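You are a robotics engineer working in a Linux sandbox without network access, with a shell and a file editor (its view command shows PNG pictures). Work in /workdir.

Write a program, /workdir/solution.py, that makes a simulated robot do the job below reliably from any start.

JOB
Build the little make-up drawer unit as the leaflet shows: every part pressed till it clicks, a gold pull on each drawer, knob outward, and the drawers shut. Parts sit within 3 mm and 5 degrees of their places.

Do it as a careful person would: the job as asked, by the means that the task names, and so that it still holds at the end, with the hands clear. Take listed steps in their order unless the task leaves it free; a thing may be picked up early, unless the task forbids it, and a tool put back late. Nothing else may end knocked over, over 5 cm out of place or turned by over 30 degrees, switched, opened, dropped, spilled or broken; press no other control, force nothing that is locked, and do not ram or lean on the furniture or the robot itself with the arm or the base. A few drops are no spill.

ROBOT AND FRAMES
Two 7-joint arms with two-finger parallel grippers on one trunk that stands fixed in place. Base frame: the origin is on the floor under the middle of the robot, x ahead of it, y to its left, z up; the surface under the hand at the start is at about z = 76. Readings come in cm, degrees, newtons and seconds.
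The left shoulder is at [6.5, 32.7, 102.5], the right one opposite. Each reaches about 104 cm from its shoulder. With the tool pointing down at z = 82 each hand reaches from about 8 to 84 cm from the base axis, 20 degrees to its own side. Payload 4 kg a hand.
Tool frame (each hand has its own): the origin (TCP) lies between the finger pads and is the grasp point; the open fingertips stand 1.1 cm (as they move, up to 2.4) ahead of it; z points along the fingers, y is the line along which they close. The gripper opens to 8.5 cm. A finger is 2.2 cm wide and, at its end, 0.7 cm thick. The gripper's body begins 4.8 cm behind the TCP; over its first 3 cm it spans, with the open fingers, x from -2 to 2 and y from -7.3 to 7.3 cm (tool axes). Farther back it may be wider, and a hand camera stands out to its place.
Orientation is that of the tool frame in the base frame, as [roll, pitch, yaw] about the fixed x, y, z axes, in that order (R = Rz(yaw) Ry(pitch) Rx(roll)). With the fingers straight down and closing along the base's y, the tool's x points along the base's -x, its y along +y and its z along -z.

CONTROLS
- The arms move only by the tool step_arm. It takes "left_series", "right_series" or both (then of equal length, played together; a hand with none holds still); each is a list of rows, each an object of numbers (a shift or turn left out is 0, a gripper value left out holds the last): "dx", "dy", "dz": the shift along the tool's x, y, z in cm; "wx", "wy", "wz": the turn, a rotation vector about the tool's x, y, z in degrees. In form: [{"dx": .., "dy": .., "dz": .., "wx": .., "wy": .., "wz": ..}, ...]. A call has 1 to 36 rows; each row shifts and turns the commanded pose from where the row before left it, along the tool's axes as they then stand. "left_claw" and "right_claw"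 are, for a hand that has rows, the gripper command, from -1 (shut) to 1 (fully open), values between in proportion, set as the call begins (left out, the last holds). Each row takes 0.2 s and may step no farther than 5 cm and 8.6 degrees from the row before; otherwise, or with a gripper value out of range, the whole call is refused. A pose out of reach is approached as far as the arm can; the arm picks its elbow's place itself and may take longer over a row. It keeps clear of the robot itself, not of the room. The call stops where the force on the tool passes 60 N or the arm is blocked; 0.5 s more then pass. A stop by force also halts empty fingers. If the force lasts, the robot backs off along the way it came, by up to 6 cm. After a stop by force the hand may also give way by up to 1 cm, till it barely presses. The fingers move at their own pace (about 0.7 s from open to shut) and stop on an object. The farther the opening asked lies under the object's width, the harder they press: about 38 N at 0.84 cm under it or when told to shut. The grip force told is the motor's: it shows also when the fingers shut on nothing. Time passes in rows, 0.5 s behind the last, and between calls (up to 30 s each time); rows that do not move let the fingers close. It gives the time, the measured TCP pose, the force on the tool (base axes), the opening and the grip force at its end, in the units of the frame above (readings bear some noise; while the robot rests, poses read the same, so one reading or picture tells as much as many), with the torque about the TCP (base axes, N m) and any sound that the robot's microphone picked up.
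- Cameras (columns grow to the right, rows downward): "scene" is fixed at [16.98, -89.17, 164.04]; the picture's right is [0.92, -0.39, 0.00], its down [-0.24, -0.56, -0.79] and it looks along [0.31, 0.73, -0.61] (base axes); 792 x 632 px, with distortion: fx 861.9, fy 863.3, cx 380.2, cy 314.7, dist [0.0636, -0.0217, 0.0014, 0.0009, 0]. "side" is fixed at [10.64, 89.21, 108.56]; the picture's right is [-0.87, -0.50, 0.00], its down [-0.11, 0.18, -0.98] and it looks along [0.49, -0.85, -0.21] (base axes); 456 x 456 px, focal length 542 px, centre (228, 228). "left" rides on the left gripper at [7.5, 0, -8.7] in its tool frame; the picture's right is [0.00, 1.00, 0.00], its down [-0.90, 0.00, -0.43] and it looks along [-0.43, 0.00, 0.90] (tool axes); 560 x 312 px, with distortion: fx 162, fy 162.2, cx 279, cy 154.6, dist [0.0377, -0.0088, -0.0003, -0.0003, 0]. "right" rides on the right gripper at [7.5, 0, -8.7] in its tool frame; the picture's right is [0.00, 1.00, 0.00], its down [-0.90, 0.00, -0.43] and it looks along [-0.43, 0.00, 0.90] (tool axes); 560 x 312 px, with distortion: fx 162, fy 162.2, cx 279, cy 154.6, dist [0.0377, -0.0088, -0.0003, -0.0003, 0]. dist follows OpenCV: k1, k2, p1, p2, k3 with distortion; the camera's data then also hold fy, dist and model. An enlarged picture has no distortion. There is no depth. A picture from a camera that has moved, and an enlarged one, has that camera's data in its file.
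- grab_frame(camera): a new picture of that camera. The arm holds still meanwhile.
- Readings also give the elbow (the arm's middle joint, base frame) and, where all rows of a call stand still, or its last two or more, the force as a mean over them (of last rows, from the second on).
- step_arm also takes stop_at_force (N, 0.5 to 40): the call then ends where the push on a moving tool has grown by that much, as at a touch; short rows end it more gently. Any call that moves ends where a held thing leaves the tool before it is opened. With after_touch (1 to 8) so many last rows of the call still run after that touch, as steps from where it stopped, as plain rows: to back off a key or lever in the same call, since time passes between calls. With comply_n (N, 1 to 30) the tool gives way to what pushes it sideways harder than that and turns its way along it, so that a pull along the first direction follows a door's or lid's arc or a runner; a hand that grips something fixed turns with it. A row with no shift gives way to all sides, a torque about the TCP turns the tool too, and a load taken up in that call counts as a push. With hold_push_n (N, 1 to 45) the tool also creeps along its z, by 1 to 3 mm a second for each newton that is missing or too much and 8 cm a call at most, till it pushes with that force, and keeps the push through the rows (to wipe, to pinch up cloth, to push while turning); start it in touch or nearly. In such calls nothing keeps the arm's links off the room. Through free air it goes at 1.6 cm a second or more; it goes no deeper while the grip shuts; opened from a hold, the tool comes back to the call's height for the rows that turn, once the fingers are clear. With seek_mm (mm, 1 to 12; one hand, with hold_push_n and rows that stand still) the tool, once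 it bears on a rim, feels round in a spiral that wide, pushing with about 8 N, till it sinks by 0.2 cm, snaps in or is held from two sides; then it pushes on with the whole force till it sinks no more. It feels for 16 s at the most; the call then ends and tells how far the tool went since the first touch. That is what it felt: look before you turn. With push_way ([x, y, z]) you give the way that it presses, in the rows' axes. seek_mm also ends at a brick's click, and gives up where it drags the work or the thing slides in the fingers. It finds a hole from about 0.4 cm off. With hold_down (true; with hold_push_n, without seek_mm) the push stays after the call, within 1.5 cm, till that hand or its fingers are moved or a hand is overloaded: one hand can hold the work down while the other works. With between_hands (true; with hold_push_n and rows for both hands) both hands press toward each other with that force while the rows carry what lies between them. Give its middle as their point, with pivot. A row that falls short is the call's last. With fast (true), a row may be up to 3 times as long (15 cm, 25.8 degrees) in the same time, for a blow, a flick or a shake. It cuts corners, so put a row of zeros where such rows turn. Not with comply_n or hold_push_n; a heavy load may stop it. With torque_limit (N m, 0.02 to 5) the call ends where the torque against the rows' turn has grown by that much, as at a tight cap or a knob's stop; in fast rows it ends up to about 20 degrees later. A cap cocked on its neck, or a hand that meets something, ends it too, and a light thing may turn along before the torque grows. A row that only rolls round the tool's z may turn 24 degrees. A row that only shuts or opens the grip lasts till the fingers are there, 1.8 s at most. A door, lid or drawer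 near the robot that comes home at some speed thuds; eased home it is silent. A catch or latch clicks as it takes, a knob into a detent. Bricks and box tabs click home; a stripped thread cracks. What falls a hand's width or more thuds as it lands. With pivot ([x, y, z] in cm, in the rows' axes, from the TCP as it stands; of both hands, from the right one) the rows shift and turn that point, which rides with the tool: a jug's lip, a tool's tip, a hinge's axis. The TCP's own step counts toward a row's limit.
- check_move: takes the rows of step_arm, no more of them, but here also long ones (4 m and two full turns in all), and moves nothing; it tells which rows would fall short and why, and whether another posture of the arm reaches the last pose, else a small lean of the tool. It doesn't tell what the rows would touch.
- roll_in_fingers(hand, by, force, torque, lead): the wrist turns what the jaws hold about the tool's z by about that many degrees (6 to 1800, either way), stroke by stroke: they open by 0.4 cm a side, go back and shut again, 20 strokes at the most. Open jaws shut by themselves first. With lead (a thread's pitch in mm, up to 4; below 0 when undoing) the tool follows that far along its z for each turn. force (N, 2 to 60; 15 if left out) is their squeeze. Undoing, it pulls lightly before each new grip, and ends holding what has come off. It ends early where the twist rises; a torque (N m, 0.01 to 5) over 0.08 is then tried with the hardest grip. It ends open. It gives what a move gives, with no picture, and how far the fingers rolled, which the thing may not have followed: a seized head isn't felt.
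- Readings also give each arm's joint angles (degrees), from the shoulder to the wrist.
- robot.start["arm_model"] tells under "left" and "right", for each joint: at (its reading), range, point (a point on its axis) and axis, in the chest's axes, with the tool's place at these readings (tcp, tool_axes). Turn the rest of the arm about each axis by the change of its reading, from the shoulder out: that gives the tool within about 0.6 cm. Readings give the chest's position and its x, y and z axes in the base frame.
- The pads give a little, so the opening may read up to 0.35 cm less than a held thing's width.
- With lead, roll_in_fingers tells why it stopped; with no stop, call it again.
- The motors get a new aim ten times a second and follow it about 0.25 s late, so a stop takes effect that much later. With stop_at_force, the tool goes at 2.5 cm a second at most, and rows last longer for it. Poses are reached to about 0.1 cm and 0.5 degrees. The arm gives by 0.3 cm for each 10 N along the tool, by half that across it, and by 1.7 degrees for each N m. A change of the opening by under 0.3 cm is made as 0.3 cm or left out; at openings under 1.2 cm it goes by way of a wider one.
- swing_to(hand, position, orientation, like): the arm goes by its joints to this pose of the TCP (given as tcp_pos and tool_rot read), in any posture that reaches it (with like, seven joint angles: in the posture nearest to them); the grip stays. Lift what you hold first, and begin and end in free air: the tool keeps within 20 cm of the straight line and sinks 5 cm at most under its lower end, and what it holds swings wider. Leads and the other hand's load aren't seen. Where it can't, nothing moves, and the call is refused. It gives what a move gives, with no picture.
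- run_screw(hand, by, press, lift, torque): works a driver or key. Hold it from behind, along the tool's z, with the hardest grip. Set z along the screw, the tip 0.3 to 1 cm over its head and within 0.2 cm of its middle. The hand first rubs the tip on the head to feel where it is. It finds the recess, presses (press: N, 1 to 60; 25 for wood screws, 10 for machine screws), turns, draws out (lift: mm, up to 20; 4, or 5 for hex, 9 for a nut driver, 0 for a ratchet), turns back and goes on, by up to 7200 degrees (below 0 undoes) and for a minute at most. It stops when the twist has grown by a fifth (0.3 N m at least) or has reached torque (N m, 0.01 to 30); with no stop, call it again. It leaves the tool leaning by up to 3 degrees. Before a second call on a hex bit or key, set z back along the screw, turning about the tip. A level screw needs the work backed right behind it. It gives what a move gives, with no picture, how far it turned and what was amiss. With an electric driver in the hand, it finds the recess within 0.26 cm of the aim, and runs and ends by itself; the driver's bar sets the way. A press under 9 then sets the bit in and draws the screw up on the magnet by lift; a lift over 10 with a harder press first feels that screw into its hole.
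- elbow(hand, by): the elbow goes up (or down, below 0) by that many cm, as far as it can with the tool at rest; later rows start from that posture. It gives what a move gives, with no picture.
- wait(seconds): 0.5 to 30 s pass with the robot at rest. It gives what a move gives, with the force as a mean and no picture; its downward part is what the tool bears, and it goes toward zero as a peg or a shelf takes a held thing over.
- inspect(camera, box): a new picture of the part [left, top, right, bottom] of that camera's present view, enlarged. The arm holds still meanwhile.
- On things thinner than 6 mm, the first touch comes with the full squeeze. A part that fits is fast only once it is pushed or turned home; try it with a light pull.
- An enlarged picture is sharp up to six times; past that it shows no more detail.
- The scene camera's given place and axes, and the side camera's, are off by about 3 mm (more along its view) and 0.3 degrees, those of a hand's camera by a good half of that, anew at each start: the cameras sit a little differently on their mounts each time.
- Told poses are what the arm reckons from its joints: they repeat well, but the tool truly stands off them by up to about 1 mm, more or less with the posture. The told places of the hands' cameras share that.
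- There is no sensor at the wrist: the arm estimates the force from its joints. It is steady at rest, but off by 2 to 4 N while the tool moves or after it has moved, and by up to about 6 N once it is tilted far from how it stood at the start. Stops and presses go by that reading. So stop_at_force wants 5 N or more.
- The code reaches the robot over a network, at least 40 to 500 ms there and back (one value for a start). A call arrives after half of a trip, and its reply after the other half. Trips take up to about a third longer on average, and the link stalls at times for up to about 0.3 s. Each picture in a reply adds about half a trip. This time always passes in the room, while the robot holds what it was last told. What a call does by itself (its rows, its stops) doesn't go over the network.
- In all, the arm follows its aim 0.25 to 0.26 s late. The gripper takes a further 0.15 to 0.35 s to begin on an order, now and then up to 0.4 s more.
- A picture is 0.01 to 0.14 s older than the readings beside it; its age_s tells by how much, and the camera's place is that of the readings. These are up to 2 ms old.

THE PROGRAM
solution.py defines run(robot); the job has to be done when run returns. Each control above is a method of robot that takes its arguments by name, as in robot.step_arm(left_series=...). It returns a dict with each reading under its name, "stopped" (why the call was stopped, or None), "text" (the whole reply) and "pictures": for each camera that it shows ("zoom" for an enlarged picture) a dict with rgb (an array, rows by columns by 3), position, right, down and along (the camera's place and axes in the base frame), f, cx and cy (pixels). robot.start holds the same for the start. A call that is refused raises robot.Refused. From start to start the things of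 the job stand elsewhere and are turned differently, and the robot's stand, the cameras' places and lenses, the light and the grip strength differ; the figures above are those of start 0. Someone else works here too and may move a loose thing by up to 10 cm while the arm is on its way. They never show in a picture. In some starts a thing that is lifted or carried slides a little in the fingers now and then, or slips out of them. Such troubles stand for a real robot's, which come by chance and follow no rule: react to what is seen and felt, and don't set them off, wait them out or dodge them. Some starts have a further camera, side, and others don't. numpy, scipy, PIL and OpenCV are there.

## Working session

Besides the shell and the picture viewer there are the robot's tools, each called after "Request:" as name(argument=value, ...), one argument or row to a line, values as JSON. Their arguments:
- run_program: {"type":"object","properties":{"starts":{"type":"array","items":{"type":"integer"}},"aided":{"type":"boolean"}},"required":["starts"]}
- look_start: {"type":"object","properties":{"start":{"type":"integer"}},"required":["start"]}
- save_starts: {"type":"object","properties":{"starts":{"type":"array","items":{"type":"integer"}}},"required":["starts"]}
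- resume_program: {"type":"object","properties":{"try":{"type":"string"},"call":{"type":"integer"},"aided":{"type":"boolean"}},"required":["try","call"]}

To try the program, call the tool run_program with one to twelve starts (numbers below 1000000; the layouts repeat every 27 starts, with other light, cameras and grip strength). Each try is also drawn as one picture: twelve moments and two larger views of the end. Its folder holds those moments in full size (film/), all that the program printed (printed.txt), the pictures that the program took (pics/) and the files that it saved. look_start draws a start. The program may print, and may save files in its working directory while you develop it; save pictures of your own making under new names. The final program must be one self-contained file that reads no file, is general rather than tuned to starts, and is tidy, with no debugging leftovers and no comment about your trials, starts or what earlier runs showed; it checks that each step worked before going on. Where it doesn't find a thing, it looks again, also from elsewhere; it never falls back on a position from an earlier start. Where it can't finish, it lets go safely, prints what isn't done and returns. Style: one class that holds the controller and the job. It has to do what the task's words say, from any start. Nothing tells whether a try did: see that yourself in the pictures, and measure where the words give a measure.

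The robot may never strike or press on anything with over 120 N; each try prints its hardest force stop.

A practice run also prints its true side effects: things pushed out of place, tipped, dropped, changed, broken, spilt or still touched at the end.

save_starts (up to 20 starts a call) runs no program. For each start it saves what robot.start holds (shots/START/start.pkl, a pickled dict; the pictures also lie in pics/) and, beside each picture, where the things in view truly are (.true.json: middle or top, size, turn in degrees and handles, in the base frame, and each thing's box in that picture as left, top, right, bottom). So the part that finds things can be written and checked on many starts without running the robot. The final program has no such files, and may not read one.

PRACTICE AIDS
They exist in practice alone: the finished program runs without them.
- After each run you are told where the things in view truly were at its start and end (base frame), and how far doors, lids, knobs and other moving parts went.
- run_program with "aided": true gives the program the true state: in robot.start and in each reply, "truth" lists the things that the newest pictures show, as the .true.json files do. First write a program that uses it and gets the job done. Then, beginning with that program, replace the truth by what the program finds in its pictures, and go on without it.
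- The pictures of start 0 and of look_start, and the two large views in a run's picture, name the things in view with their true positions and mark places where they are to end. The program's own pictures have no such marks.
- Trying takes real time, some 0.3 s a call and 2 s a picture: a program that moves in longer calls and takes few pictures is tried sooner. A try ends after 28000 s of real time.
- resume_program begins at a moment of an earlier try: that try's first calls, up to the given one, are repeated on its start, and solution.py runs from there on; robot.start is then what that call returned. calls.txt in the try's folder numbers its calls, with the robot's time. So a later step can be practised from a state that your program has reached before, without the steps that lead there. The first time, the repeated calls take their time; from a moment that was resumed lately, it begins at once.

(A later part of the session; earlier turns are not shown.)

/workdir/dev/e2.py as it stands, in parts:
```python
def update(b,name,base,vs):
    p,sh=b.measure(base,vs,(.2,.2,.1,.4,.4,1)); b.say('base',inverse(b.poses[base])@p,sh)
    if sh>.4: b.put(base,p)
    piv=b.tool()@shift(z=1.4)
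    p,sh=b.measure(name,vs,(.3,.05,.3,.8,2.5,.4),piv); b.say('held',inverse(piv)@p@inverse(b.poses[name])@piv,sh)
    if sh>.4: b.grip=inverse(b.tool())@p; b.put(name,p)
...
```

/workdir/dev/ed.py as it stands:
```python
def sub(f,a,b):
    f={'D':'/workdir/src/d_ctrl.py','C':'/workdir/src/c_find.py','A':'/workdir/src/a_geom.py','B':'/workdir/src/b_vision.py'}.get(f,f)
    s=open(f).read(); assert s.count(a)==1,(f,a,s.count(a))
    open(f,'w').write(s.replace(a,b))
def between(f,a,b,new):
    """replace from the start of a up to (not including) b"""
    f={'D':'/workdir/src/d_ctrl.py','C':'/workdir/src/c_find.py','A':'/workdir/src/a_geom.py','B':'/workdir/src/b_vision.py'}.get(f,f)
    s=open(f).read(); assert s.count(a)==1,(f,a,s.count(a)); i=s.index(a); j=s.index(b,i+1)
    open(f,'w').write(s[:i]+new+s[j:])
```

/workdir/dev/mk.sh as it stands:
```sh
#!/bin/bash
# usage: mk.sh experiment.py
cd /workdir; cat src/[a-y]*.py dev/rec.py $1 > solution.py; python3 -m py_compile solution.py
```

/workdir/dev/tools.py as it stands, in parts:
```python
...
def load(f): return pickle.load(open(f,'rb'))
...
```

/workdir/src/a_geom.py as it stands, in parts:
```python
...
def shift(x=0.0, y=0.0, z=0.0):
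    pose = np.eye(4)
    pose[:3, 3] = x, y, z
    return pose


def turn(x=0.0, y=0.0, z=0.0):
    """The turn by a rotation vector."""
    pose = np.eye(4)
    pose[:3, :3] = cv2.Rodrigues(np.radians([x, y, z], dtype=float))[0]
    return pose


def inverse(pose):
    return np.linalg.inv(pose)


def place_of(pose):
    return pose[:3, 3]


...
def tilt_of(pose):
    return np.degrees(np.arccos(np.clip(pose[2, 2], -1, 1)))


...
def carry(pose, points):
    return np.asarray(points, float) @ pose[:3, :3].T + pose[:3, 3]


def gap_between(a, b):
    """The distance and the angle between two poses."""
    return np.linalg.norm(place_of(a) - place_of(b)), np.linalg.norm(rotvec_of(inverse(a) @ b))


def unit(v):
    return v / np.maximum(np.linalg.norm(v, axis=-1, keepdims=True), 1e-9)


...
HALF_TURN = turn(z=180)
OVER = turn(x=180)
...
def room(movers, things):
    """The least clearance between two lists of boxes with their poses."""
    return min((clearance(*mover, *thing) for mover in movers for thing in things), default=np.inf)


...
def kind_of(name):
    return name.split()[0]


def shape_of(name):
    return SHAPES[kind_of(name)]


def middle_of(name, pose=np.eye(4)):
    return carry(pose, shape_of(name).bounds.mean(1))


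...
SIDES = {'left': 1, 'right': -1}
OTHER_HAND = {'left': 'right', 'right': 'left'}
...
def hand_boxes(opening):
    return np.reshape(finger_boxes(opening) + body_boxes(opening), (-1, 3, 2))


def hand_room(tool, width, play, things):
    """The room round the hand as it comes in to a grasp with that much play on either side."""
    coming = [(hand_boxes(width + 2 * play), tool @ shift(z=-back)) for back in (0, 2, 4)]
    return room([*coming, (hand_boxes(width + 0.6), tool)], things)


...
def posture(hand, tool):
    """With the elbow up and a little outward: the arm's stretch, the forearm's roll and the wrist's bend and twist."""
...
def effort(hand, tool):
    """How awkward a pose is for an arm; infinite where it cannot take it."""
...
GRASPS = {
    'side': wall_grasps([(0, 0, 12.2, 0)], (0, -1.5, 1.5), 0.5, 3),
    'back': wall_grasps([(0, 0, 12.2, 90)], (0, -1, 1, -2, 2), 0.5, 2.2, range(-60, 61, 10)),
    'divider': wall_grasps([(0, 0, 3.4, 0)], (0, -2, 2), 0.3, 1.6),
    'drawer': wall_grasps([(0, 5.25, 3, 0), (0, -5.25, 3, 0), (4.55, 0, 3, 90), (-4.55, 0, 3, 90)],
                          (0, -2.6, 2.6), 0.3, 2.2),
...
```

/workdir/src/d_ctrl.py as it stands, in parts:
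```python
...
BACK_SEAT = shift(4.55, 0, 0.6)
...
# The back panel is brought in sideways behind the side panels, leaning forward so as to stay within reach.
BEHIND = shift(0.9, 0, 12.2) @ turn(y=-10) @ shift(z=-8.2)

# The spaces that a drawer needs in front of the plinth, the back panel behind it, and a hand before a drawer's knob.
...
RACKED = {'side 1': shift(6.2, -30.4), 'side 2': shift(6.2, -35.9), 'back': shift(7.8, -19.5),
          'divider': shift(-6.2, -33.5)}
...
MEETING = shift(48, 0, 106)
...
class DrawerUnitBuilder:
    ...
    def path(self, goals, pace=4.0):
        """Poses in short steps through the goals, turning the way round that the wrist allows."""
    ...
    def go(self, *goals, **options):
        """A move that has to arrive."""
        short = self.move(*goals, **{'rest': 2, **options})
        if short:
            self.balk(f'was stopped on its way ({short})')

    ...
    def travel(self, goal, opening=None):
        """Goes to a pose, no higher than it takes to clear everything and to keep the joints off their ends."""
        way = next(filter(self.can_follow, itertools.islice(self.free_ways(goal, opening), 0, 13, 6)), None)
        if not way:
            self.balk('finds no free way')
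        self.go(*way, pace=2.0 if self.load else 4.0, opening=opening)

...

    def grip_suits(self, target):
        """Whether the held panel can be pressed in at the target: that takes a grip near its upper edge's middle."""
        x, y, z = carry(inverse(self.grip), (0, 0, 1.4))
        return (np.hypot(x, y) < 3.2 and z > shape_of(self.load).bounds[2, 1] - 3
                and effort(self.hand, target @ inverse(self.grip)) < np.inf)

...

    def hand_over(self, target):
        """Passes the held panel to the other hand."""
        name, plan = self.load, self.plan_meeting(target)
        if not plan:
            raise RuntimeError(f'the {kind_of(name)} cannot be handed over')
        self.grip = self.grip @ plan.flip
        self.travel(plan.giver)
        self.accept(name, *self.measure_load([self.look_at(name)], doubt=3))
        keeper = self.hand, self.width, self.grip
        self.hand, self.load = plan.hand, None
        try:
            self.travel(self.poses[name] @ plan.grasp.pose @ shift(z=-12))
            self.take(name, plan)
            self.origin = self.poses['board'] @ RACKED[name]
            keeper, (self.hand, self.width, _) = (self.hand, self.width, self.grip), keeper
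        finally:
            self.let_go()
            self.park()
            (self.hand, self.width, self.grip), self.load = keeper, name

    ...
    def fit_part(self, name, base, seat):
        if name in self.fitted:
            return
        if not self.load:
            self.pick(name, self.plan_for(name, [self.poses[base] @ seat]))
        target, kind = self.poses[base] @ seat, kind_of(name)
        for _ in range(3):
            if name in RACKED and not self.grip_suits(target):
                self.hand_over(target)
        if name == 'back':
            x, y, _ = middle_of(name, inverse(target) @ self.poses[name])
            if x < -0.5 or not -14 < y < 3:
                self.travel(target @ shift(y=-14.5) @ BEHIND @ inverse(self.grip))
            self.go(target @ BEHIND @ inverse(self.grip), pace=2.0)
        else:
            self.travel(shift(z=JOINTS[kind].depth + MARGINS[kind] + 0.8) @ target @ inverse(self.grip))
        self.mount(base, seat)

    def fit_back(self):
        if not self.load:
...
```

```bash
cd /workdir && ls runs | tail -12; cat dev/drop3.py; cat dev/rec.py; cat dev/drops.sh; cat dev/sum.sh
```

```text
035_start125
035_start132
035_start133
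035_start134
036_start125
036_start28
036_start31
036_start35
036_start37
036_start40
036_start48
036_start74

def main(b):
    rng=np.random.default_rng(int(abs(b.readings['right_tcp_pos'][0]*1000+b.readings['left_tcp_pos'][1]*100+b.robot.start['pictures']['left']['f']*1e3)))
    b.tag='cal'; b.ready_arms()
    for n,seat,look in (('side 1',SIDE_SEATS[0],True),('side 2',SIDE_SEATS[1],False)):
        b.tag=n; b.carry_out(partial(b.fit_part,n,'plinth',seat),look)
    b.tag='back'; state={'dropped':False}
    def step():
        if not state['dropped']:
            state['dropped']=True
            b.clear([(BACK_SPACE,b.poses['plinth'])])
            b.pick('back',b.plan_for('back',[b.poses['plinth']@BACK_SEAT]))
            p=b.poses['board']@shift(rng.uniform(9.5,13),rng.uniform(-19,-15),rng.uniform(3,5))@turn(z=rng.uniform(-5,5))@turn(y=-rng.uniform(11,18))
            b.go(p@inverse(b.grip),pace=1.5)
            b.say('DROP','back',1,b.poses['back']); b.load=None
            b.move(shift(y=2)@b.aims[b.hand],pace=0.6,opening=3.0,rest=1)
            b.put('back',b.tool()@b.grip); b.subject='back'
            raise RuntimeError('induced slip')
        b.fit_back()
    _s=b.survey; cnt=[0]
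    def survey():
        cnt[0]+=1
        if cnt[0]>3: raise SystemError('too many')
        _s()
    b.survey=survey
    b.say('RESULT',b.carry_out(step,False))
    b.say('DONE',_tm.process_time())


import pickle as _pk, time as _tm
np.set_printoptions(precision=2,suppress=True,linewidth=200)
def P6(p): return np.array([*place_of(p),*rotvec_of(p)])
class Dev(DrawerUnitBuilder):
    tag=''
    def __init__(s, robot):
        s.log=open('log.txt','w',buffering=1); s.nv=0; s.nc=0
        super().__init__(robot); s.truth=list(robot.start.get('truth') or [])
    def say(s,*a): print(*[P6(x) if isinstance(x,np.ndarray) and x.shape==(4,4) else round(x,2) if isinstance(x,float) else x for x in a],file=s.log)
    note=say
    def call(s,control,**k):
        r=super().call(control,**k); s.nc+=1; h=s.hand
        if control!='inspect' and h:
            extra=[l for l in r['text'].split('\n') if l and not l.startswith(('time','left_','right_','chest','left joints','right joints','stopped'))]
            o={a:b for a,b in k.items() if 'series' not in a and control=='step_arm'}
            s.say(f"  #{s.nc} {h[0]} t={r['time']} n={len(k.get(h+'_series',[]))} {o or ''} p={r[h+'_tcp_pos']} r={r[h+'_tool_rot']} F={r[h+'_ft_force']} w={r[h+'_width']} q={np.round(r[h+'_joint angles']).astype(int).tolist()}", (r['stopped'] or '')[:120], extra or '')
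        return r
    def look(s, points, margin=1.0, hand=None):
        v=super().look(points, margin, hand); hand=hand or s.hand
        d={a:b for a,b in vars(v).items() if a!='tones'}; d.update(tag=s.tag,hand=hand,worker=s.hand,told=s.tool(hand),opening=s.opening(hand),truth=s.readings.get('truth'),poses=dict(s.poses),load=s.load,grip=s.grip,bases={k:v[0] for k,v in s.fitted.items()})
        _pk.dump(d,open('v%03d.pkl'%s.nv,'wb')); s.say(f'  #{s.nc} view {s.nv} {hand[0]} {s.tag}'); s.nv+=1; return v

def run(robot):
    import traceback
    b=Dev(robot)
    try: main(b)
    except Exception: b.say(traceback.format_exc()); print('EXC')
#!/bin/bash
for d in /workdir/runs/$1_start*; do echo "== ${d##*/}"; sed -n '/^DROP/,$p' $d/log.txt | grep -E '^(DROP|SETBACK|lost|examined|PLAN|MOUNTED|RESULT.* [^N]|Trace|[A-Za-z]+Error)' | sed -E 's/ +/ /g; s/^(examined [a-z]+ ?[0-9]?) \[[^]]*\]/\1/; s/^(PLAN [a-z]+ ?[0-9]? [a-z]+ [-0-9.]+).*/\1/; s/^(MOUNTED [a-z]+).*/\1/; s/\.[0-9]{2}([] ])/\1/g; s/(0\.[0-9]{2})[0-9]{3,}/\1/' | head -${2:-40} | tr '\n' '|' | sed 's/|DROP/\nDROP/g'; echo; done
#!/bin/bash
# sum.sh RUN : setbacks per start
for d in /workdir/runs/$1_start*; do echo "== ${d##*/} $(grep -c MOUNTED $d/log.txt) mounted; seeks $(grep -c seek_mm $d/log.txt); $(tail -1 $d/log.txt | cut -c1-60)"; grep -nE '^(SETBACK|lost|Traceback|pressed.*False)|thud|left the tool' $d/log.txt | sed -E 's/ p=.*q=\[[^]]*\]//' | cut -c1-${2:-110} | grep -vE 'pressed \[ ?-?[0-9.]+ +-?[0-9.]+ +[0-9]\.[0-9]? *\] False'; done
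```

```bash
cd /workdir && d=$(ls -d runs/036*40); cut -c1-260 $d/printed.txt | tail -70
```

```text
(no output)
```

```bash
cd /workdir && d=runs/036_start40; ls $d | grep -v pkl; grep -v ' view ' $d/log.txt | sed -n '/^DROP/,$p' | cut -c1-230 | sed -n '1,200p' | grep -vE '^(measure|creep|follow|examined)' | sed -n '15,60p'
```

```text
calls.txt
film
film.png
log.txt
pics
printed.txt
solution.py
  #151 r t=374.2 n=8  p=[57.6, -14.18, 98.9] r=[-180.0, -15.1, 0.2] F=[0.1, -0.4, 1.5] w=0.0 q=[10, 27, -20, 86, 19, 56, -36]  
PLAN back left 5.95 0.55 [   0.      1.76   12.57 -122.05  122.05   10.68]
  #153 r t=379.6 n=16 {'right_claw': -1.0} p=[32.64, -39.8, 105.68] r=[-172.7, 18.6, -68.6] F=[-0.4, 0.3, -0.1] w=0.0 q=[-35, 3, -2, 106, -17, 83, -33]  
  #154 l t=387.7 n=31 {'left_claw': -0.6235294117647059} p=[53.99, -19.73, 85.05] r=[-117.9, 4.6, -78.8] F=[0.3, -1.9, -0.2] w=1.59 q=[62, 68, -19, 62, 86, 78, -31]  
  #156 l t=391.3 n=8 {'stop_at_force': 12} p=[58.07, -18.62, 83.04] r=[-118.7, 4.7, -78.8] F=[0.3, -1.6, 1.9] w=1.59 q=[59, 70, -18, 60, 87, 74, -29]  
  #157 l t=393.6 n=5 {'left_claw': -1.0} p=[58.05, -18.64, 83.06] r=[-118.6, 4.7, -78.8] F=[0.2, -1.7, 1.9] w=0.48 q=[59, 70, -18, 60, 87, 74, -29]  
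  #158 l t=395.4 n=5  p=[58.04, -18.6, 85.65] r=[-118.5, 4.5, -78.8] F=[1.6, -2.5, -2.0] w=0.48 q=[59, 68, -18, 61, 86, 75, -28]  
  #159 l t=405.6 n=36  p=[62.99, -14.86, 104.66] r=[163.4, 2.5, 71.3] F=[3.3, -0.8, 1.6] w=0.48 q=[38, 60, -36, 12, 38, 93, -117]  
  #160 l t=408.9 n=12  p=[65.32, -16.69, 94.26] r=[169.6, 9.8, 88.4] F=[0.8, -5.6, 6.8] w=0.52 q=[36, 69, -35, 12, 33, 87, -133]  
  #161 l t=411.5 n=9  p=[67.48, -3.9, 94.04] r=[169.7, 10.2, 88.5] F=[2.7, -6.0, 3.5] w=0.48 q=[16, 57, -42, 45, 34, 72, -134]  
SETBACK the plinth is not where it was
  #164 l t=421.3 n=36  p=[58.05, -18.36, 95.06] r=[-118.6, 4.8, -78.8] F=[0.2, 0.2, -0.3] w=0.48 q=[54, 61, -28, 60, 90, 82, -19]  
  #165 l t=423.5 n=7  p=[58.04, -18.3, 85.68] r=[-118.6, 4.9, -78.8] F=[0.2, 0.2, -0.2] w=0.48 q=[55, 69, -27, 61, 93, 80, -28]  
  #167 l t=432.5 n=36 {'stop_at_force': 10} p=[56.17, -12.49, 83.02] r=[-113.2, 17.4, -52.2] F=[0.4, -0.3, 1.1] w=0.48 q=[63, 90, -21, 16, 84, 106, -5]  
  #168 l t=437.4 n=20 {'stop_at_force': 10} p=[56.11, -12.45, 82.55] r=[-112.3, 16.4, -52.1] F=[-1.9, 1.1, 9.6] w=0.52 q=[63, 90, -21, 18, 84, 105, -8]  
  #169 l t=440.3 n=4 {'left_claw': -0.6235294117647059} p=[56.12, -12.48, 82.6] r=[-111.9, 15.9, -51.9] F=[1.3, -0.9, -1.3] w=1.59 q=[63, 90, -21, 19, 84, 105, -8]  
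  #170 l t=442.2 n=5  p=[52.69, -14.05, 83.63] r=[-113.4, 17.5, -52.3] F=[2.2, -1.3, -0.4] w=1.59 q=[66, 90, -21, 16, 82, 108, -6]  
  #171 l t=443.6 n=3  p=[52.63, -14.26, 83.95] r=[-113.5, 17.5, -52.8] F=[0.4, 0.1, -1.6] w=1.59 q=[66, 89, -21, 17, 82, 108, -6]  
  #172 l t=448.7 n=19  p=[47.71, 8.13, 107.77] r=[-179.7, -14.9, -0.1] F=[1.4, -1.2, 0.5] w=1.59 q=[1, 23, -52, 83, 30, 74, -56]  
  #174 l t=452.5 n=10  p=[47.75, 29.16, 107.87] r=[-179.7, -14.9, -0.1] F=[1.7, -1.5, 1.3] w=1.59 q=[-42, 10, -56, 96, 13, 64, -17]  
  #176 l t=458.1 n=16 {'left_claw': -1.0} p=[32.81, 36.16, 105.84] r=[173.0, 18.7, 68.6] F=[3.3, -2.4, 1.0] w=0.0 q=[-64, 2, -38, 106, -17, 82, -39]  
  #177 r t=462.5 n=16  p=[47.65, -11.86, 107.69] r=[179.9, -15.1, -0.1] F=[0.3, 0.1, -0.5] w=0.0 q=[8, 15, -32, 88, 18, 68, -43]  
  #179 r t=466.4 n=10  p=[47.57, -32.84, 107.76] r=[179.9, -15.1, -0.1] F=[0.2, 0.4, 0.6] w=0.0 q=[-19, 5, -21, 98, 2, 62, -2]  
lost plinth
lost drawer 2
  #181 r t=475.1 n=16 {'right_claw': -1.0} p=[32.66, -39.86, 105.73] r=[-172.6, 18.6, -68.7] F=[-0.1, -0.2, 0.3] w=0.0 q=[-36, 3, -3, 105, -17, 83, -33]  
  #182 l t=479.7 n=17  p=[51.6, -7.84, 98.86] r=[-179.9, -14.8, -0.1] F=[0.6, -3.2, 1.2] w=0.0 q=[26, 44, -45, 66, 44, 76, -70]  
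  #184 l t=483.1 n=8  p=[57.64, 4.16, 98.92] r=[-179.9, -14.8, -0.1] F=[-0.5, 0.1, 1.5] w=0.0 q=[8, 40, -49, 74, 43, 70, -59]  
  #186 l t=487.5 n=6  p=[50.5, 5.02, 98.93] r=[-179.9, -14.8, -0.1] F=[-0.2, -1.8, 0.7] w=0.0 q=[6, 33, -51, 87, 40, 66, -66]  
  #188 l t=490.8 n=8  p=[56.55, 16.94, 98.99] r=[-179.9, -14.8, -0.1] F=[-0.2, -1.4, 1.5] w=0.0 q=[-12, 33, -53, 88, 39, 62, -49]  
  #190 l t=496.6 n=10  p=[37.4, 26.22, 99.08] r=[-180.0, -14.9, -0.1] F=[1.2, -1.0, 1.1] w=0.0 q=[-59, -8, -65, 122, -7, 47, -3]  
  #192 l t=499.9 n=8  p=[43.44, 38.22, 98.98] r=[-179.8, -15.0, -0.3] F=[1.3, -2.3, 0.2] w=0.0 q=[-63, 9, -58, 115, 8, 46, 1]  
  #194 l t=504.4 n=10  p=[37.32, 16.19, 98.95] r=[-179.8, -14.9, -0.3] F=[-0.6, 1.4, 1.8] w=0.0 q=[-26, 9, -68, 116, 23, 51, -54]  
  #196 l t=507.8 n=8  p=[43.35, 28.21, 98.99] r=[-179.8, -15.0, -0.2] F=[0.1, -2.2, 1.2] w=0.0 q=[-49, 11, -66, 115, 19, 48, -26]  
  #198 l t=513.5 n=16 {'left_claw': -1.0} p=[32.83, 36.16, 105.85] r=[172.8, 18.5, 68.4] F=[2.7, -1.9, 1.2] w=0.0 q=[-79, 2, -53, 106, -16, 81, -40]  
  #199 l t=516.7 n=0  p=[32.63, 36.18, 105.7] r=[173.0, 18.9, 69.0] F=[1.0, -1.7, 1.8] w=0.0 q=[-53, 1, -26, 107, -18, 82, -39]  
  #200 r t=521.1 n=16  p=[35.02, -52.86, 98.87] r=[179.8, -15.1, 0.2] F=[0.2, -0.2, -0.4] w=0.0 q=[-42, 2, 1, 118, -14, 50, 52]  
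  #202 r t=524.5 n=8  p=[40.98, -40.81, 98.89] r=[179.8, -15.1, 0.1] F=[0.3, 0.1, 0.2] w=0.0 q=[-27, 1, -11, 119, -5, 45, 20]  
  #204 r t=558.1 n=10  p=[47.15, -20.41, 98.87] r=[179.8, -15.1, 0.1] F=[-0.4, 0.5, -0.7] w=0.0 q=[1, 12, -23, 107, 15, 48, -32]  
  #206 r t=561.6 n=8  p=[53.14, -8.39, 98.86] r=[179.8, -15.1, 0.2] F=[0.1, -1.3, 0.2] w=0.0 q=[16, 26, -24, 88, 23, 58, -48]  
  #208 r t=568.3 n=16 {'right_claw': -1.0} p=[32.6, -39.88, 105.69] r=[-172.7, 18.8, -68.6] F=[-0.6, -0.3, 0.3] w=0.0 q=[-34, 3, 0, 106, -17, 84, -32]  
  #209 l t=572.7 n=16  p=[48.39, 18.19, 98.93] r=[179.8, -15.0, 0.2] F=[-0.3, -1.8, 0.7] w=0.0 q=[-10, 18, -42, 104, 25, 52, -43]  
  #211 l t=576.1 n=8  p=[54.4, 30.25, 98.87] r=[179.8, -15.0, 0.2] F=[0.3, -0.8, 1.4] w=0.0 q=[-27, 22, -42, 98, 22, 52, -23]  
  #213 l t=580.4 n=9  p=[45.58, 15.15, 107.74] r=[179.7, -15.0, 0.2] F=[-0.1, -2.1, 1.4] w=0.0 q=[-10, 12, -48, 93, 19, 67, -42]  
  #215 l t=584.2 n=10  p=[45.56, 36.18, 107.73] r=[179.7, -15.1, 0.2] F=[0.7, -1.5, 1.1] w=0.0 q=[-39, 3, -34, 100, 0, 62, 5]  
  #217 l t=589.1 n=16 {'left_claw': -1.0} p=[32.58, 36.12, 105.73] r=[173.1, 18.8, 69.0] F=[1.3, -0.5, 1.1] w=0.0 q=[-48, 1, -21, 108, -18, 82, -39]  
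```

```bash
cd /workdir && d=runs/036_start37; grep -v ' view ' $d/log.txt | sed -n '/^DROP/,$p' | cut -c1-210 | grep -vE '^(creep|examined)' | sed -n '15,75p'
```

```text
  #152 r t=308.9 n=8  p=[60.72, -15.43, 98.79] r=[179.8, -15.2, 0.2] F=[-1.2, 0.2, -1.0] w=0.0 q=[-3, 35, -40, 80, 34, 62, -43]  
PLAN back left 5.6 0.9 [   0.84    4.5    12.96  110.4  -110.4   -29.58]
  #154 r t=313.2 n=16 {'right_claw': -1.0} p=[37.43, -40.16, 105.53] r=[-172.7, 18.6, -68.8] F=[-0.9, 0.1, 1.4] w=0.0 q=[-58, 11, -34, 98, -12, 81, -43]  
  #155 l t=320.1 n=28 {'left_claw': -0.25043749504585855} p=[57.51, -18.14, 87.07] r=[-142.0, 2.3, -83.7] F=[-1.3, 1.1, -0.8] w=3.19 q=[45, 62, -34, 59, 73, 70, -7]  
measure back 1 [ 0.19 -0.03  0.08  0.24 -0.14 -0.02] 0.84375
  #157 l t=323.1 n=7 {'stop_at_force': 12} p=[60.42, -17.78, 83.56] r=[-141.8, 2.4, -84.0] F=[-1.8, -1.1, -1.2] w=3.19 q=[44, 65, -33, 56, 74, 67, -6]  
  #158 l t=325.2 n=5 {'left_claw': -1.0} p=[60.6, -17.75, 83.99] r=[-140.7, 2.2, -83.8] F=[1.7, -0.6, 1.7] w=1.08 q=[44, 65, -32, 57, 75, 67, -7]  
  #159 l t=328.2 n=12  p=[64.0, -17.6, 88.36] r=[-141.8, 2.5, -84.0] F=[-0.3, -0.7, -3.1] w=0.47 q=[43, 65, -34, 48, 71, 70, 4]  
  #160 l t=329.8 n=5  p=[64.04, -17.59, 90.94] r=[-141.8, 2.5, -84.0] F=[1.2, -1.8, -2.5] w=0.47 q=[43, 64, -36, 46, 72, 72, 6]  
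  #161 l t=338.0 n=34  p=[44.92, 6.67, 109.71] r=[-179.8, -30.2, -64.9] F=[-2.7, 0.2, -0.1] w=0.47 q=[-40, 26, -87, 98, 18, 53, 18]  
measure back 1 [ 0.15 -0.02  0.31 -0.02 -0.71 -0.15] 0.65625
  #163 r t=341.8 n=15  p=[50.61, -5.74, 122.68] r=[-179.6, 30.5, -64.3] F=[-1.1, -0.5, -0.3] w=0.0 q=[3, 38, -41, 32, -6, 111, -103]  
PLAN back right 2.65 0.9 [ -0.    -3.2   12.15 -90.73  90.73  52.38]
  #164 r t=344.3 n=6 {'right_claw': -0.45882352941176474} p=[48.88, -2.36, 116.18] r=[-179.6, 30.5, -64.3] F=[-0.5, -0.4, -0.1] w=2.29 q=[0, 35, -43, 52, -7, 95, -101]  
measure back 1 [-0.22  0.28  0.06 -0.27 -0.16 -0.27] 0.84090906
  #166 r t=347.3 n=7 {'stop_at_force': 12} p=[47.73, 0.12, 112.33] r=[-179.8, 30.2, -64.7] F=[-0.6, 0.6, 0.9] w=2.29 q=[1, 35, -42, 60, -7, 86, -101]  
  #167 r t=349.5 n=5 {'right_claw': -1.0} p=[47.79, 0.14, 112.32] r=[-179.6, 30.2, -64.8] F=[2.0, 1.4, 1.0] w=0.47 q=[1, 34, -42, 60, -7, 86, -101]  
  #168 l t=351.1 n=4 {'left_claw': -0.6235294117647059} p=[44.88, 6.69, 109.73] r=[-179.8, -30.2, -65.1] F=[-4.0, -0.2, -1.1] w=1.61 q=[-40, 26, -87, 98, 18, 53, 18]  
  #169 l t=352.9 n=6  p=[43.95, 8.73, 113.64] r=[-179.8, -30.2, -65.1] F=[-3.1, -0.2, -1.5] w=1.61 q=[-48, 25, -94, 94, 15, 60, 20]  
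  #170 l t=358.4 n=22 {'left_claw': -1.0} p=[37.74, 36.03, 105.5] r=[172.8, 18.7, 68.6] F=[-2.3, 1.0, 0.5] w=0.0 q=[-75, 15, -64, 100, -7, 77, -56]  
  #171 l t=361.6 n=0  p=[37.69, 36.03, 105.65] r=[173.0, 18.6, 68.5] F=[-3.2, 0.2, 0.9] w=0.0 q=[-33, 7, -10, 101, -17, 81, -44]  
  #172 r t=369.2 n=32  p=[72.39, -19.63, 93.44] r=[-160.5, 58.0, -72.5] F=[-2.0, 0.5, -0.9] w=0.47 q=[-28, 69, -46, 53, -19, 69, -70]  
  #173 r t=371.8 n=10  p=[72.14, -5.11, 93.37] r=[-160.5, 58.0, -72.4] F=[-2.9, 0.4, 0.3] w=0.47 q=[-16, 67, -46, 58, -22, 55, -73]  
measure plinth 2 [-0.06  0.11 -0.08 -0.2  -0.17  0.39] 0.74302995
measure plinth 1 [ 0.18 -0.26 -0.07  0.27  0.16 -0.24] 0.6988407
measure back 2 [-0.1   0.01  0.02 -0.04  1.09 -0.14] 0.7874658
  #178 r t=374.1 n=5  p=[71.92, -5.6, 91.58] r=[-179.3, 60.4, -88.4] F=[-2.8, 0.8, 0.3] w=0.47 q=[-14, 71, -43, 50, -23, 65, -81]  
measure plinth 2 [-0.02  0.07  0.    0.14 -0.13  0.16] 0.7948372
measure plinth 1 [ 0.19 -0.28 -0.05  0.17  0.28 -0.32] 0.7204046
measure back 2 [ 0.05  0.01 -0.06 -0.01 -0.06  0.04] 0.91444737
  #183 r t=376.1 n=4  p=[71.86, -4.5, 91.78] r=[-179.3, 57.6, -88.0] F=[-2.3, 1.2, -0.9] w=0.47 q=[-12, 70, -43, 49, -20, 64, -84]  
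  #184 r t=377.1 n=2  p=[71.85, -4.5, 91.57] r=[-179.3, 57.5, -88.5] F=[-1.5, 0.5, -0.4] w=0.47 q=[-12, 70, -43, 50, -20, 64, -84]  
  #185 r t=378.0 n=2  p=[71.85, -4.49, 91.19] r=[-179.4, 57.6, -88.6] F=[-2.4, 0.4, 0.7] w=0.47 q=[-12, 70, -43, 50, -20, 63, -84]  
  #186 r t=379.0 n=2  p=[71.99, -4.56, 91.08] r=[-179.4, 57.5, -88.1] F=[-2.9, -0.6, 0.3] w=0.47 q=[-12, 71, -43, 49, -20, 64, -84]  
  #187 r t=380.6 n=5  p=[71.94, -4.52, 90.43] r=[-179.5, 57.5, -88.1] F=[-2.6, 1.6, 0.4] w=0.47 q=[-12, 71, -42, 49, -20, 64, -84]  
follow [ 0.03 -0.04  0.   -0.11 -0.1   0.38] [-2.6  1.6  0.4]
  #188 r t=384.0 n=14  p=[71.96, -4.69, 89.79] r=[-179.8, 60.5, -88.4] F=[-2.4, 1.3, 4.0] w=0.47 q=[-13, 73, -44, 49, -21, 64, -81]  
follow [ 0.01  0.03  0.44 -0.21  0.09  0.33] [-2.4  1.3  4. ]
  #189 r t=385.1 n=3  p=[71.97, -4.69, 89.78] r=[-179.7, 60.4, -88.3] F=[-3.7, 0.6, 8.8] w=0.47 q=[-13, 73, -44, 49, -21, 64, -81]  
  #190 r t=386.3 n=3  p=[71.99, -4.69, 89.77] r=[-179.5, 60.4, -88.1] F=[-3.4, 0.7, 14.7] w=0.47 q=[-13, 73, -44, 49, -21, 64, -81]  
  #191 r t=387.5 n=3  p=[72.0, -4.69, 89.76] r=[-179.3, 60.3, -88.0] F=[-4.6, 0.0, 19.6] w=0.47 q=[-13, 73, -44, 49, -21, 64, -81]  
  #192 r t=388.7 n=3  p=[72.03, -4.68, 89.76] r=[-179.1, 60.3, -87.7] F=[-3.9, 0.2, 24.3] w=0.47 q=[-13, 73, -44, 49, -21, 64, -81]  
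  #193 r t=389.9 n=3  p=[72.05, -4.68, 89.75] r=[-179.0, 60.2, -87.6] F=[-5.6, -0.7, 30.3] w=0.47 q=[-13, 73, -44, 49, -21, 64, -81]  
  #194 r t=391.0 n=3  p=[72.06, -4.67, 89.74] r=[-178.8, 60.2, -87.5] F=[-4.8, -0.3, 34.8] w=0.53 q=[-13, 73, -43, 49, -21, 64, -81]  
  #195 r t=392.2 n=3  p=[72.07, -4.66, 89.74] r=[-178.7, 60.2, -87.4] F=[-4.5, -0.2, 40.6] w=0.53 q=[-13, 73, -43, 49, -21, 64, -81]  
  #196 r t=393.4 n=3  p=[72.08, -4.66, 89.73] r=[-178.6, 60.2, -87.4] F=[-3.9, 0.0, 45.1] w=0.53 q=[-13, 73, -43, 49, -22, 64, -81]  
pressed [-1.1 -0.8 44.8] False
  #197 r t=395.8 n=9  p=[72.05, -4.61, 89.77] r=[-178.7, 60.0, -87.4] F=[-1.4, 0.7, 1.7] w=0.47 q=[-13, 73, -43, 50, -22, 64, -81]  
  #198 r t=397.5 n=4 {'right_claw': -0.6705882352941177} p=[72.07, -4.6, 89.78] r=[-177.8, 60.1, -86.6] F=[-1.4, 2.2, 1.9] w=1.36 q=[-13, 73, -43, 50, -22, 63, -80]  
  #199 r t=399.5 n=5 {'right_claw': -1.0} p=[71.9, -4.59, 89.76] r=[-178.1, 60.0, -87.0] F=[-4.5, 1.7, 2.3] w=0.47 q=[-13, 72, -43, 50, -22, 63, -80]  
  #200 r t=400.7 n=3  p=[71.91, -4.59, 89.75] r=[-178.1, 60.0, -87.0] F=[-4.8, 1.6, 7.3] w=0.47 q=[-13, 72, -43, 50, -22, 63, -80]  
  #201 r t=401.9 n=3  p=[71.92, -4.58, 89.75] r=[-178.1, 60.0, -87.0] F=[-5.8, -0.2, 12.4] w=0.47 q=[-13, 72, -43, 50, -22, 63, -80]  
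  #202 r t=403.2 n=3  p=[71.93, -4.58, 89.74] r=[-178.1, 60.0, -87.0] F=[-5.1, -0.1, 18.1] w=0.47 q=[-13, 72, -43, 50, -22, 63, -80]  
  #203 r t=404.3 n=3  p=[71.94, -4.58, 89.74] r=[-178.0, 60.0, -86.9] F=[-4.2, 0.3, 22.6] w=0.47 q=[-13, 72, -43, 50, -22, 63, -80]  
  #204 r t=405.5 n=3  p=[71.94, -4.58, 89.73] r=[-177.9, 60.0, -86.9] F=[-3.9, 0.4, 28.5] w=0.53 q=[-13, 72, -43, 50, -22, 63, -80]  
  #205 r t=406.7 n=3  p=[71.95, -4.58, 89.73] r=[-177.9, 60.0, -86.9] F=[-5.1, -0.3, 33.4] w=0.53 q=[-13, 72, -43, 50, -22, 63, -80]  
  #206 r t=407.9 n=3  p=[71.97, -4.59, 89.72] r=[-177.9, 60.0, -86.9] F=[-4.6, -0.2, 39.2] w=0.53 q=[-13, 72, -43, 50, -22, 63, -80]  
  #207 r t=409.1 n=3  p=[71.97, -4.58, 89.72] r=[-177.9, 60.0, -86.9] F=[-3.9, 0.0, 43.7] w=0.53 q=[-13, 72, -43, 50, -22, 63, -80]  
  #208 r t=410.4 n=3  p=[71.98, -4.58, 89.72] r=[-177.9, 59.9, -86.9] F=[-5.3, -0.8, 48.7] w=0.53 q=[-13, 72, -43, 50, -22, 63, -80]  
pressed [-2.5 -1.6 48.4] False
  #209 r t=413.0 n=10  p=[71.92, -4.59, 89.77] r=[-177.7, 60.0, -86.6] F=[-1.4, 2.1, 1.1] w=0.47 q=[-13, 72, -43, 51, -22, 63, -80]  
```

```bash
cd /workdir && cat dev/mock_all.sh; ls dev; sed -n 1,200p dev/mock.py 2>/dev/null | cut -c1-200; nproc
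```

```text
#!/bin/bash
cd /workdir; bash dev/mk.sh dev/m1.py
(MOCKDIR=/tmp/mock1 python3 -u dev/mock.py $1 > /tmp/m1.txt 2>&1) & (MOCKDIR=/tmp/mock2 python3 -u dev/mock.py $2 > /tmp/m2.txt 2>&1); wait; cat /tmp/m1.txt /tmp/m2.txt | cut -c1-330
back2.py
back3.py
base.py
cmp.py
drop.py
drop2.py
drop3.py
drops.sh
e1.py
e2.py
e3.py
e4.py
e5.py
e6.py
e7.py
e8.py
e9.py
ed.py
fall.py
final.py
final_v1.py
final_v2.py
lay.py
m1.py
mk.sh
mock.py
mock_all.sh
own.py
paint_test.py
probe.py
pulls1.py
pulls2.py
raw.py
rec.py
shapefit.py
show.py
src_old1
src_old2
src_old3
src_old4
sum.sh
t1.py
t2.py
t3.py
t4.py
t5.py
t6.py
t7.py
tools.py
top.py
tr.py
trace.py
wrist.py
"""kinematic mock with blank pictures: python3 mock.py START"""
import sys,os,pickle,runpy,time,numpy as np
sys.path.insert(0,'/workdir/dev')
from tools import things,src
from scipy.spatial.transform import Rotation as Ro
g=src('a'); globals().update({k:v for k,v in g.items() if not k.startswith('__')})
class Robot:
    class Refused(Exception): pass
    def __init__(s,n):
        s.start=pickle.load(open(f'/workdir/shots/{n}/start.pkl','rb')); s.truth=things(n)
        if not any('plinth' in t['name'] for t in s.truth):
            b=[t for t in s.truth if 'back panel' in t['name']][0]['centre']
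            s.truth.append(dict(name='cream plinth',centre=[b[0]-1.7,b[1]+19.5,77.7],yaw=-90,tilt=0))
        s.start['truth']=s.truth; s.t=0; s.P={}; s.w={}; s.tw={}
        for h in SIDES:
            s.P[h]=shift(*s.start[h+'_tcp_pos']); s.P[h][:3,:3]=Ro.from_euler('xyz',s.start[h+'_tool_rot'],degrees=True).as_matrix(); s.w[h]=8.5; s.tw[h]=winding(h,s.P[h])
    def reply(s,**k):
        r=dict(time=round(s.t,1),text='',stopped=None,pictures={},truth=s.truth)
        for h in SIDES:
            r.update({h+'_tcp_pos':s.P[h][:3,3].round(2).tolist(),h+'_tool_rot':Ro.from_matrix(s.P[h][:3,:3]).as_euler('xyz',degrees=True).round(1).tolist(),h+'_width':s.w[h],h+'_ft_force':[0,0,0],h+'
        r.update(k); return r
    def step_arm(s,**k):
        for h in SIDES:
            rows=k.get(h+'_series')
            if not rows: continue
            assert len(rows)<=36
            if h+'_claw' in k:
                w=(k[h+'_claw']+1)*4.25; f=sys._getframe(); s.w[h]=w
                while f and f.f_code.co_name!='take': f=f.f_back
                if f and w<.01: s.w[h]=f.f_locals['plan'].grasp.width
            for r in rows:
                d=[r[a] for a in('dx','dy','dz')]; w=[r[a] for a in('wx','wy','wz')]
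                assert np.linalg.norm(d)<=5 and np.linalg.norm(w)<=8.6,(d,w)
                s.P[h]=s.P[h]@shift(*d)@turn(*w); s.t+=.2
                st,roll,bend,tw=posture(h,s.P[h]); s.tw[h]+=wrap(roll+tw-s.tw[h])
                if st>73.3 or abs(s.tw[h])>200 or bend>118 or bend<12:
                    if s.t>getattr(s,'last',-99)+20: print('posture!',h,round(s.t),np.round([st,bend,s.tw[h]]))
                    s.last=s.t
        s.t+=.5; return s.reply(text='heard: snap')
    def check_move(s,**k):
        for h in SIDES:
            if h+'_series' in k: assert 1<=len(k[h+'_series'])<=36,len(k[h+'_series'])
        return dict(text='every row is in reach')
    def swing_to(s,hand,position,orientation,like):
        print('swing',hand,round(s.t),round(s.tw[hand]))
        s.P[hand]=shift(*position); s.P[hand][:3,:3]=Ro.from_euler('xyz',orientation,degrees=True).as_matrix(); s.tw[hand]=winding(hand,s.P[hand]); return s.reply()
    def inspect(s,camera,box):
        P=s.P[camera]; A=CAMERA_AXES@P[:3,:3].T; k=560/(box[2]-box[0])
        return s.reply(pictures={'zoom':dict(rgb=np.zeros((312,560,3),np.uint8),position=carry(P,CAMERA_MOUNT),right=A[0],down=A[1],along=A[2],f=162*k,cx=(279-box[0])*k,cy=(154.6-box[1])*k)})
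D=os.environ.get('MOCKDIR','/tmp/mock'); os.makedirs(D,exist_ok=True); os.chdir(D)
for n in sys.argv[1:]:
    os.environ['START']=n; r=Robot(int(n)); t=time.time(); G={}; exec(compile(open('/workdir/solution.py').read(),'solution.py','exec'),G); G['fit']=lambda v,s,p,*a,**k:(p,1.0); r.G=G; G['run'](r); pr
    os.system("grep -h -A42 -E 'Traceback' log.txt | tail -3 | grep -v SystemError | grep Error; grep -E 'PLAN|SETBACK' log.txt | sed -E 's/PLAN (.)[a-z]+ ?([0-9]?) (.)[a-z]+ ([0-9.]+).*/\\1\\2\\3:\\4
2
```

```bash
cd /workdir && cat > /tmp/lane.py <<'EOF'
import sys,glob,pickle,numpy as np
sys.path.insert(0,'/workdir/dev')
G={}
exec(''.join(open(f).read() for f in sorted(glob.glob('/workdir/src/[a-y]*.py'))),G); globals().update(G)
np.set_printoptions(precision=2,suppress=True,linewidth=200)
seen=set()
for d in sorted(glob.glob('/workdir/runs/0[23]*_start*')):
    try: log=open(d+'/log.txt').read()
    except: continue
    vs=[int(l.split()[2]) for l in log.split('\n') if ' view ' in l and ('back' in l)]
    for v in vs:
        try: r=pickle.load(open(d+'/v%03d.pkl'%v,'rb'))
        except Exception as e: continue
        if r.get('load')=='back' and 'plinth' in r['poses'] and 'side 2' in r['poses'] and r['worker']==r['hand']:
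            t=r['poses']['plinth']@BACK_SEAT
            if gap_between(r['poses']['back'],t)[0]>8: continue
            hold=inverse(r['grip']); h=r['worker']
            things=[(shape_of(n).boxes,p) for n,p in r['poses'].items() if n!='back']
            st=[posture(h,e@hold)[0] for e in (t@shift(y=-14.5)@BEHIND,t@BEHIND,t)]
            print(d[-14:],h,place_of(t),np.array([*place_of(hold)]),round(tilt_of(hold)),np.array(st),np.array([effort(h,e@hold) for e in (t@shift(y=-14.5)@BEHIND,t@BEHIND,t)]),round(hand_room(t@hold,0.5,0.55,things),2), round(room([(hand_boxes(.5),t@hold)],things),2))
            break
EOF
python3 /tmp/lane.py
```

```text
ns/023_start29 right [76.98 -7.07 77.33] [-0.   -1.87 12.63] 140 [69.32 68.69 71.93] [1.66 1.34 3.47] 1.25 1.25
ns/023_start32 right [76.68 -1.96 77.44] [-0.   -1.11 12.45] 130 [68.46 68.42 71.19] [1.47 1.45 3.1 ] 1.23 1.23
ns/023_start34 right [66.89 -1.71 77.38] [-0.   -1.45 12.54] 160 [59.67 62.44 65.92] [0.15 0.15 0.17] 2.12 2.12
ns/023_start37 right [72.08 -2.03 77.34] [-0.   -1.58 12.5 ] 150 [63.85 65.47 68.9 ] [0.29 0.3  1.21] 1.75 1.75
ns/023_start38 right [71.76 -1.61 77.37] [-0.   -1.74 12.55] 150 [64.05 65.53 68.96] [0.29 0.31 1.25] 1.63 1.63
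ns/023_start41 right [ 71.98 -12.08  77.33] [-0.   -0.5  12.61] 160 [63.93 64.76 68.45] [0.15 0.15 0.87] 3.03 3.03
ns/024_start24 right [67.  -7.  77.3] [-0.   -1.17 12.57] 170 [60.12 62.98 66.58] [0.06 0.06 0.18] 2.53 2.53
ns/024_start71 right [ 71.89 -11.89  77.31] [-0.   -0.36 12.53] 160 [64.71 65.33 69.01] [0.14 0.15 1.12] 3.15 3.15
ns/024_start73 right [72.11 -6.73 77.32] [-0.   -0.69 12.5 ] 150 [64.22 64.89 68.36] [0.29 0.29 0.97] 2.51 2.51
ns/024_start74 right [77.06 -1.74 77.34] [-0.   -1.93 12.38] 130 [70.07 69.41 72.21] [2.34 1.95 3.96] 0.64 0.64
ns/024_start76 right [77.01 -6.99 77.34] [ 0.    0.02 12.51] 130 [70.2  69.   71.81] [2.41 1.72 3.6 ] 1.89 1.89
ns/024_start79 right [ 72.1  -11.84  77.35] [-0.   -0.38 12.67] 160 [64.83 65.35 69.07] [0.15 0.15 1.15] 3.18 3.18
uns/024_start8 right [66.94 -1.75 77.33] [-0.   -1.43 12.59] 160 [60.   62.71 66.2 ] [0.15 0.15 0.21] 2.16 2.16
ns/024_start80 right [77.11 -1.91 77.4 ] [-0.   -1.05 12.33] 130 [69.41 69.1  71.88] [1.95 1.78 3.66] 1.16 1.16
ns/025_start57 right [76.99 -6.98 77.42] [-0.   -1.87 12.65] 140 [69.32 68.68 71.93] [1.66 1.34 3.47] 1.27 1.27
ns/025_start63 right [76.73 -6.61 77.42] [-0.   -0.1  12.37] 130 [69.74 68.61 71.39] [2.14 1.55 3.27] 1.73 1.73
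ns/026_start56 left [76.83 -6.67 77.6 ] [ 0.    2.19 12.25] 120 [73.   69.11 71.32] [ inf 2.06 3.48] -0.08 -0.08
ns/026_start63 right [76.92 -6.8  77.41] [-0.   -0.01 12.34] 130 [69.72 68.66 71.44] [2.13 1.57 3.3 ] 1.69 1.69
ns/026_start66 left [71.93  8.18 77.3 ] [-0.   -0.5  12.63] 160 [70.69 65.89 69.54] [2.28 0.2  1.41] 3.14 3.15
s/030_start120 left [71.92  8.3  77.32] [ 0.    1.88 12.54] 140 [65.95 63.45 66.62] [0.55 0.49 0.63] 1.19 1.19
s/030_start124 right [ 72.23 -11.95  77.3 ] [-0.   -0.56 12.68] 160 [64.54 65.18 68.91] [0.15 0.15 1.08] 3.0 3.0
s/030_start125 right [ 72.   -11.44  77.43] [-0.   -0.46 12.59] 160 [64.67 65.2  68.93] [0.15 0.15 1.08] 3.07 3.07
s/035_start110 right [76.92 -6.83 77.32] [-0.   -0.07 12.45] 130 [69.75 68.68 71.47] [2.15 1.58 3.33] 1.8 1.8
s/035_start120 left [71.89  8.2  77.33] [ 0.    1.86 12.58] 140 [65.99 63.47 66.64] [0.55 0.49 0.64] 1.23 1.23
s/035_start123 right [71.95 -1.86 77.38] [-0.   -1.75 12.72] 150 [64.38 65.68 69.15] [0.3  0.33 1.35] 1.71 1.71
s/035_start124 right [ 71.62 -11.77  77.3 ] [-0.   -0.44 12.56] 160 [63.94 64.64 68.35] [0.15 0.15 0.82] 3.08 3.08
s/035_start132 right [67.04 -6.81 77.48] [-0.   -1.35 12.57] 170 [59.99 62.81 66.43] [0.06 0.06 0.16] 2.35 2.35
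s/035_start133 right [ 71.92 -11.8   77.32] [-0.   -0.41 12.58] 160 [64.52 65.07 68.79] [0.15 0.15 1.02] 3.12 3.12
s/035_start134 right [77.05 -2.04 77.37] [-0.   -1.22 12.36] 130 [69.35 68.97 71.76] [1.92 1.72 3.57] 1.08 1.08
s/036_start125 right [ 72.08 -11.93  77.64] [-0.   -0.74 12.64] 150 [65.   64.38 67.89] [0.29 0.29 0.79] 2.55 2.55
ns/036_start28 left [71.83  3.36 77.54] [-0.   -1.32 12.67] 150 [70.8  65.73 69.11] [2.39 0.32 1.32] 2.03 2.03
ns/036_start31 right [66.99 -1.95 77.37] [-0.   -1.41 12.61] 160 [60.03 62.76 66.24] [0.14 0.14 0.21] 2.19 2.19
ns/036_start35 left [67.06 -1.96 77.67] [ 0.    0.67 12.6 ] 150 [68.14 62.19 65.43] [0.91 0.29 0.28] 2.59 2.59
ns/036_start37 right [71.97 -1.94 77.47] [-0.   -3.2  11.99] 120 [65.72 64.19 66.38] [1.04 1.01 1.11] -0.83 -0.83
ns/036_start40 left [67.17 -1.77 77.23] [-0.   -1.68 12.5 ] 170 [75.32 67.48 70.84] [ inf 0.9  2.41] 2.31 2.31
ns/036_start74 left [76.86 -1.69 77.55] [ 0.    2.07 12.46] 130 [72.24 68.7  71.47] [4.   1.58 3.32] 0.62 0.62
```

```bash
cd /workdir && cp -r src dev/src_old5 && cat > /tmp/p.py <<'EOF'
import sys; sys.path.insert(0,'/workdir/dev')
from ed import *
between('D','    def grip_suits(self, target):','    def hand_over(self, target):','''    def mounting_effort(self, hand, target, hold):
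        """How awkward it is for a hand at the pose hold on the held panel to bring it to the target."""
        way = [target, *(target @ place for place in BACK_WAY if self.load == 'back')]
        gap = room([(hand_boxes(1.6), target @ hold)], self.things(without=[self.load]))
        return max(effort(hand, pose @ hold) for pose in way) + (10 * max(0, 0.6 - gap) if gap > -0.1 else np.inf)

    def grip_suits(self, target):
        """Whether the held panel can be pressed in at the target: that takes a grip near its upper edge's middle."""
        x, y, z = carry(inverse(self.grip), (0, 0, 1.4))
        return (np.hypot(x, y) < 3.2 and z > shape_of(self.load).bounds[2, 1] - 3
                and self.mounting_effort(self.hand, target, inverse(self.grip)) < np.inf)

    def plan_meeting(self, target):
        """Where and how the other hand can take the held panel by its upper edge, best so as to reach the target."""
        taker, given = OTHER_HAND[self.hand], inverse(self.grip)
        middle = shift(*middle_of(self.load))
        options = []
        for grasp, flip in itertools.product(GRASPS[kind_of(self.load)], (np.eye(4), middle @ OVER @ inverse(middle))):
            taken = flip @ grasp.pose
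            gap = hand_room(taken, grasp.width, 0.9, [(hand_boxes(self.width + 1.1), given)])
            up, left = -unit(given[:3, 2] + taken[:3, 2]), SIDES[taker] * unit(given[:3, 2] - taken[:3, 2])
            facing = np.eye(4)
            facing[:3, :3] = np.cross(left, up), left, up
            for symmetry in (np.eye(4), HALF_TURN) if gap > 0.25 else ():
                cost = grasp.cost - min(gap, 1.5) + min(self.mounting_effort(taker, target, symmetry @ grasp.pose), 50)
                for yaw in (0, -25, 25):
                    meeting = MEETING @ turn(z=yaw) @ facing @ inverse(middle)
                    total = cost + effort(self.hand, meeting @ given) + effort(taker, meeting @ taken)
                    options.append(Record(cost=total, hand=taker, grasp=grasp, symmetry=symmetry, play=0.9, flip=flip,
                                          giver=meeting @ given))
        return min((option for option in options if option.cost < np.inf), key=lambda o: o.cost, default=None)

''')
sub('D','''BEHIND = shift(0.9, 0, 12.2) @ turn(y=-10) @ shift(z=-8.2)
''','''BACK_WAY = [shift(0.9, y, 12.2) @ turn(y=-10) @ shift(z=-8.2) for y in (-14.5, 0)]
''')
sub('D','''        for _ in range(3):
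            if name in RACKED and not self.grip_suits(target):
                self.hand_over(target)
        if name == 'back':
            x, y, _ = middle_of(name, inverse(target) @ self.poses[name])
            if x < -0.5 or not -14 < y < 3:
                self.travel(target @ shift(y=-14.5) @ BEHIND @ inverse(self.grip))
            self.go(target @ BEHIND @ inverse(self.grip), pace=2.0)
''','''        for _ in range(3):
            if name not in RACKED or self.grip_suits(target):
                break
            self.hand_over(target)
        else:
            raise RuntimeError(f'the {kind} is held awkwardly')
        if name == 'back':
            beside, behind = (target @ place @ inverse(self.grip) for place in BACK_WAY)
            x, y, _ = middle_of(name, inverse(target) @ self.poses[name])
            if x < -0.5 or not -14 < y < 3:
                self.travel(beside)
            self.go(behind, pace=2.0)
''')
EOF
python3 /tmp/p.py && grep -n BEHIND src/*.py; time bash dev/mock_all.sh "2 12 15" "16 17 24"
```

```text
swing left 1 -169
swing right 3 165
start 2 done 424 14.6
s1r:0.82 s2r:0.28 br:8.32 d1r:0.33 p3r:0.4 p2r:4.84 d1l:2.17 p3l:0.2 d2l:1.37 d3l:0.0 p1l:0.0 d3l:5.49 tr:0.87 dr:1.88 
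swing left 0 -172
swing right 2 161
start 12 done 444 11.8
s1r:1.39 s2r:0.42 br:3.72 d1r:0.19 p3l:0.5 d1l:1.41 p1l:0.0 d2r:2.26 d3l:0.58 p2r:5.06 p2l:0.5 d3l:11.75 tl:0.28 dr:3.76 
swing left 0 -159
swing right 2 164
start 15 done 443 13.5
s1r:0.51 s2r:0.28 br:2.58 d1r:0.38 p1l:0.55 p3l:0.0 d1l:1.71 p1l:0.0 d2r:1.47 d3l:0.5 p2l:1.92 d3l:0.31 d3l:1.5 tr:0.78 dr:1.68 
swing left 0 -168
swing right 1 155
posture! right 307 [48. 11. 93.]
start 16 done 456 18.2
s1r:0.28 s2r:0.19 br:2.03 d1r:0.02 tr:0.04 p3l:1.26 d1l:0.97 p1l:0.0 d2l:1.36 d3l:0.09 p2r:5.91 p2l:0.5 d3l:5.01 tr:0.78 dr:1.56 
swing left 2 -164
swing right 3 169
start 17 done 426 12.1
s1r:0.28 s2r:0.19 br:2.03 d1r:0.0 p3l:0.57 d1l:1.03 d2l:0.08 p2l:0.02 d2r:1.77 d3l:0.56 p1l:2.0 d3l:4.57 tr:1.07 dr:1.56 
swing left 1 -168
swing right 1 -136
start 24 done 480 21.6
s1r:0.28 s2r:0.0 br:0.55 d1r:0.0 p3r:0.6 p1l:0.84 d1r:3.15 p3l:0.5 d2r:1.65 d3l:0.5 p2l:1.4 p2r:9.61 p2l:0.54 d3l:7.58 tr:0.78 dr:1.32 
real	0m52.661s
user	1m30.798s
sys	0m1.299s
```

```bash
cd /workdir && bash dev/mk.sh dev/drop3.py
```

```text
(no output)
```

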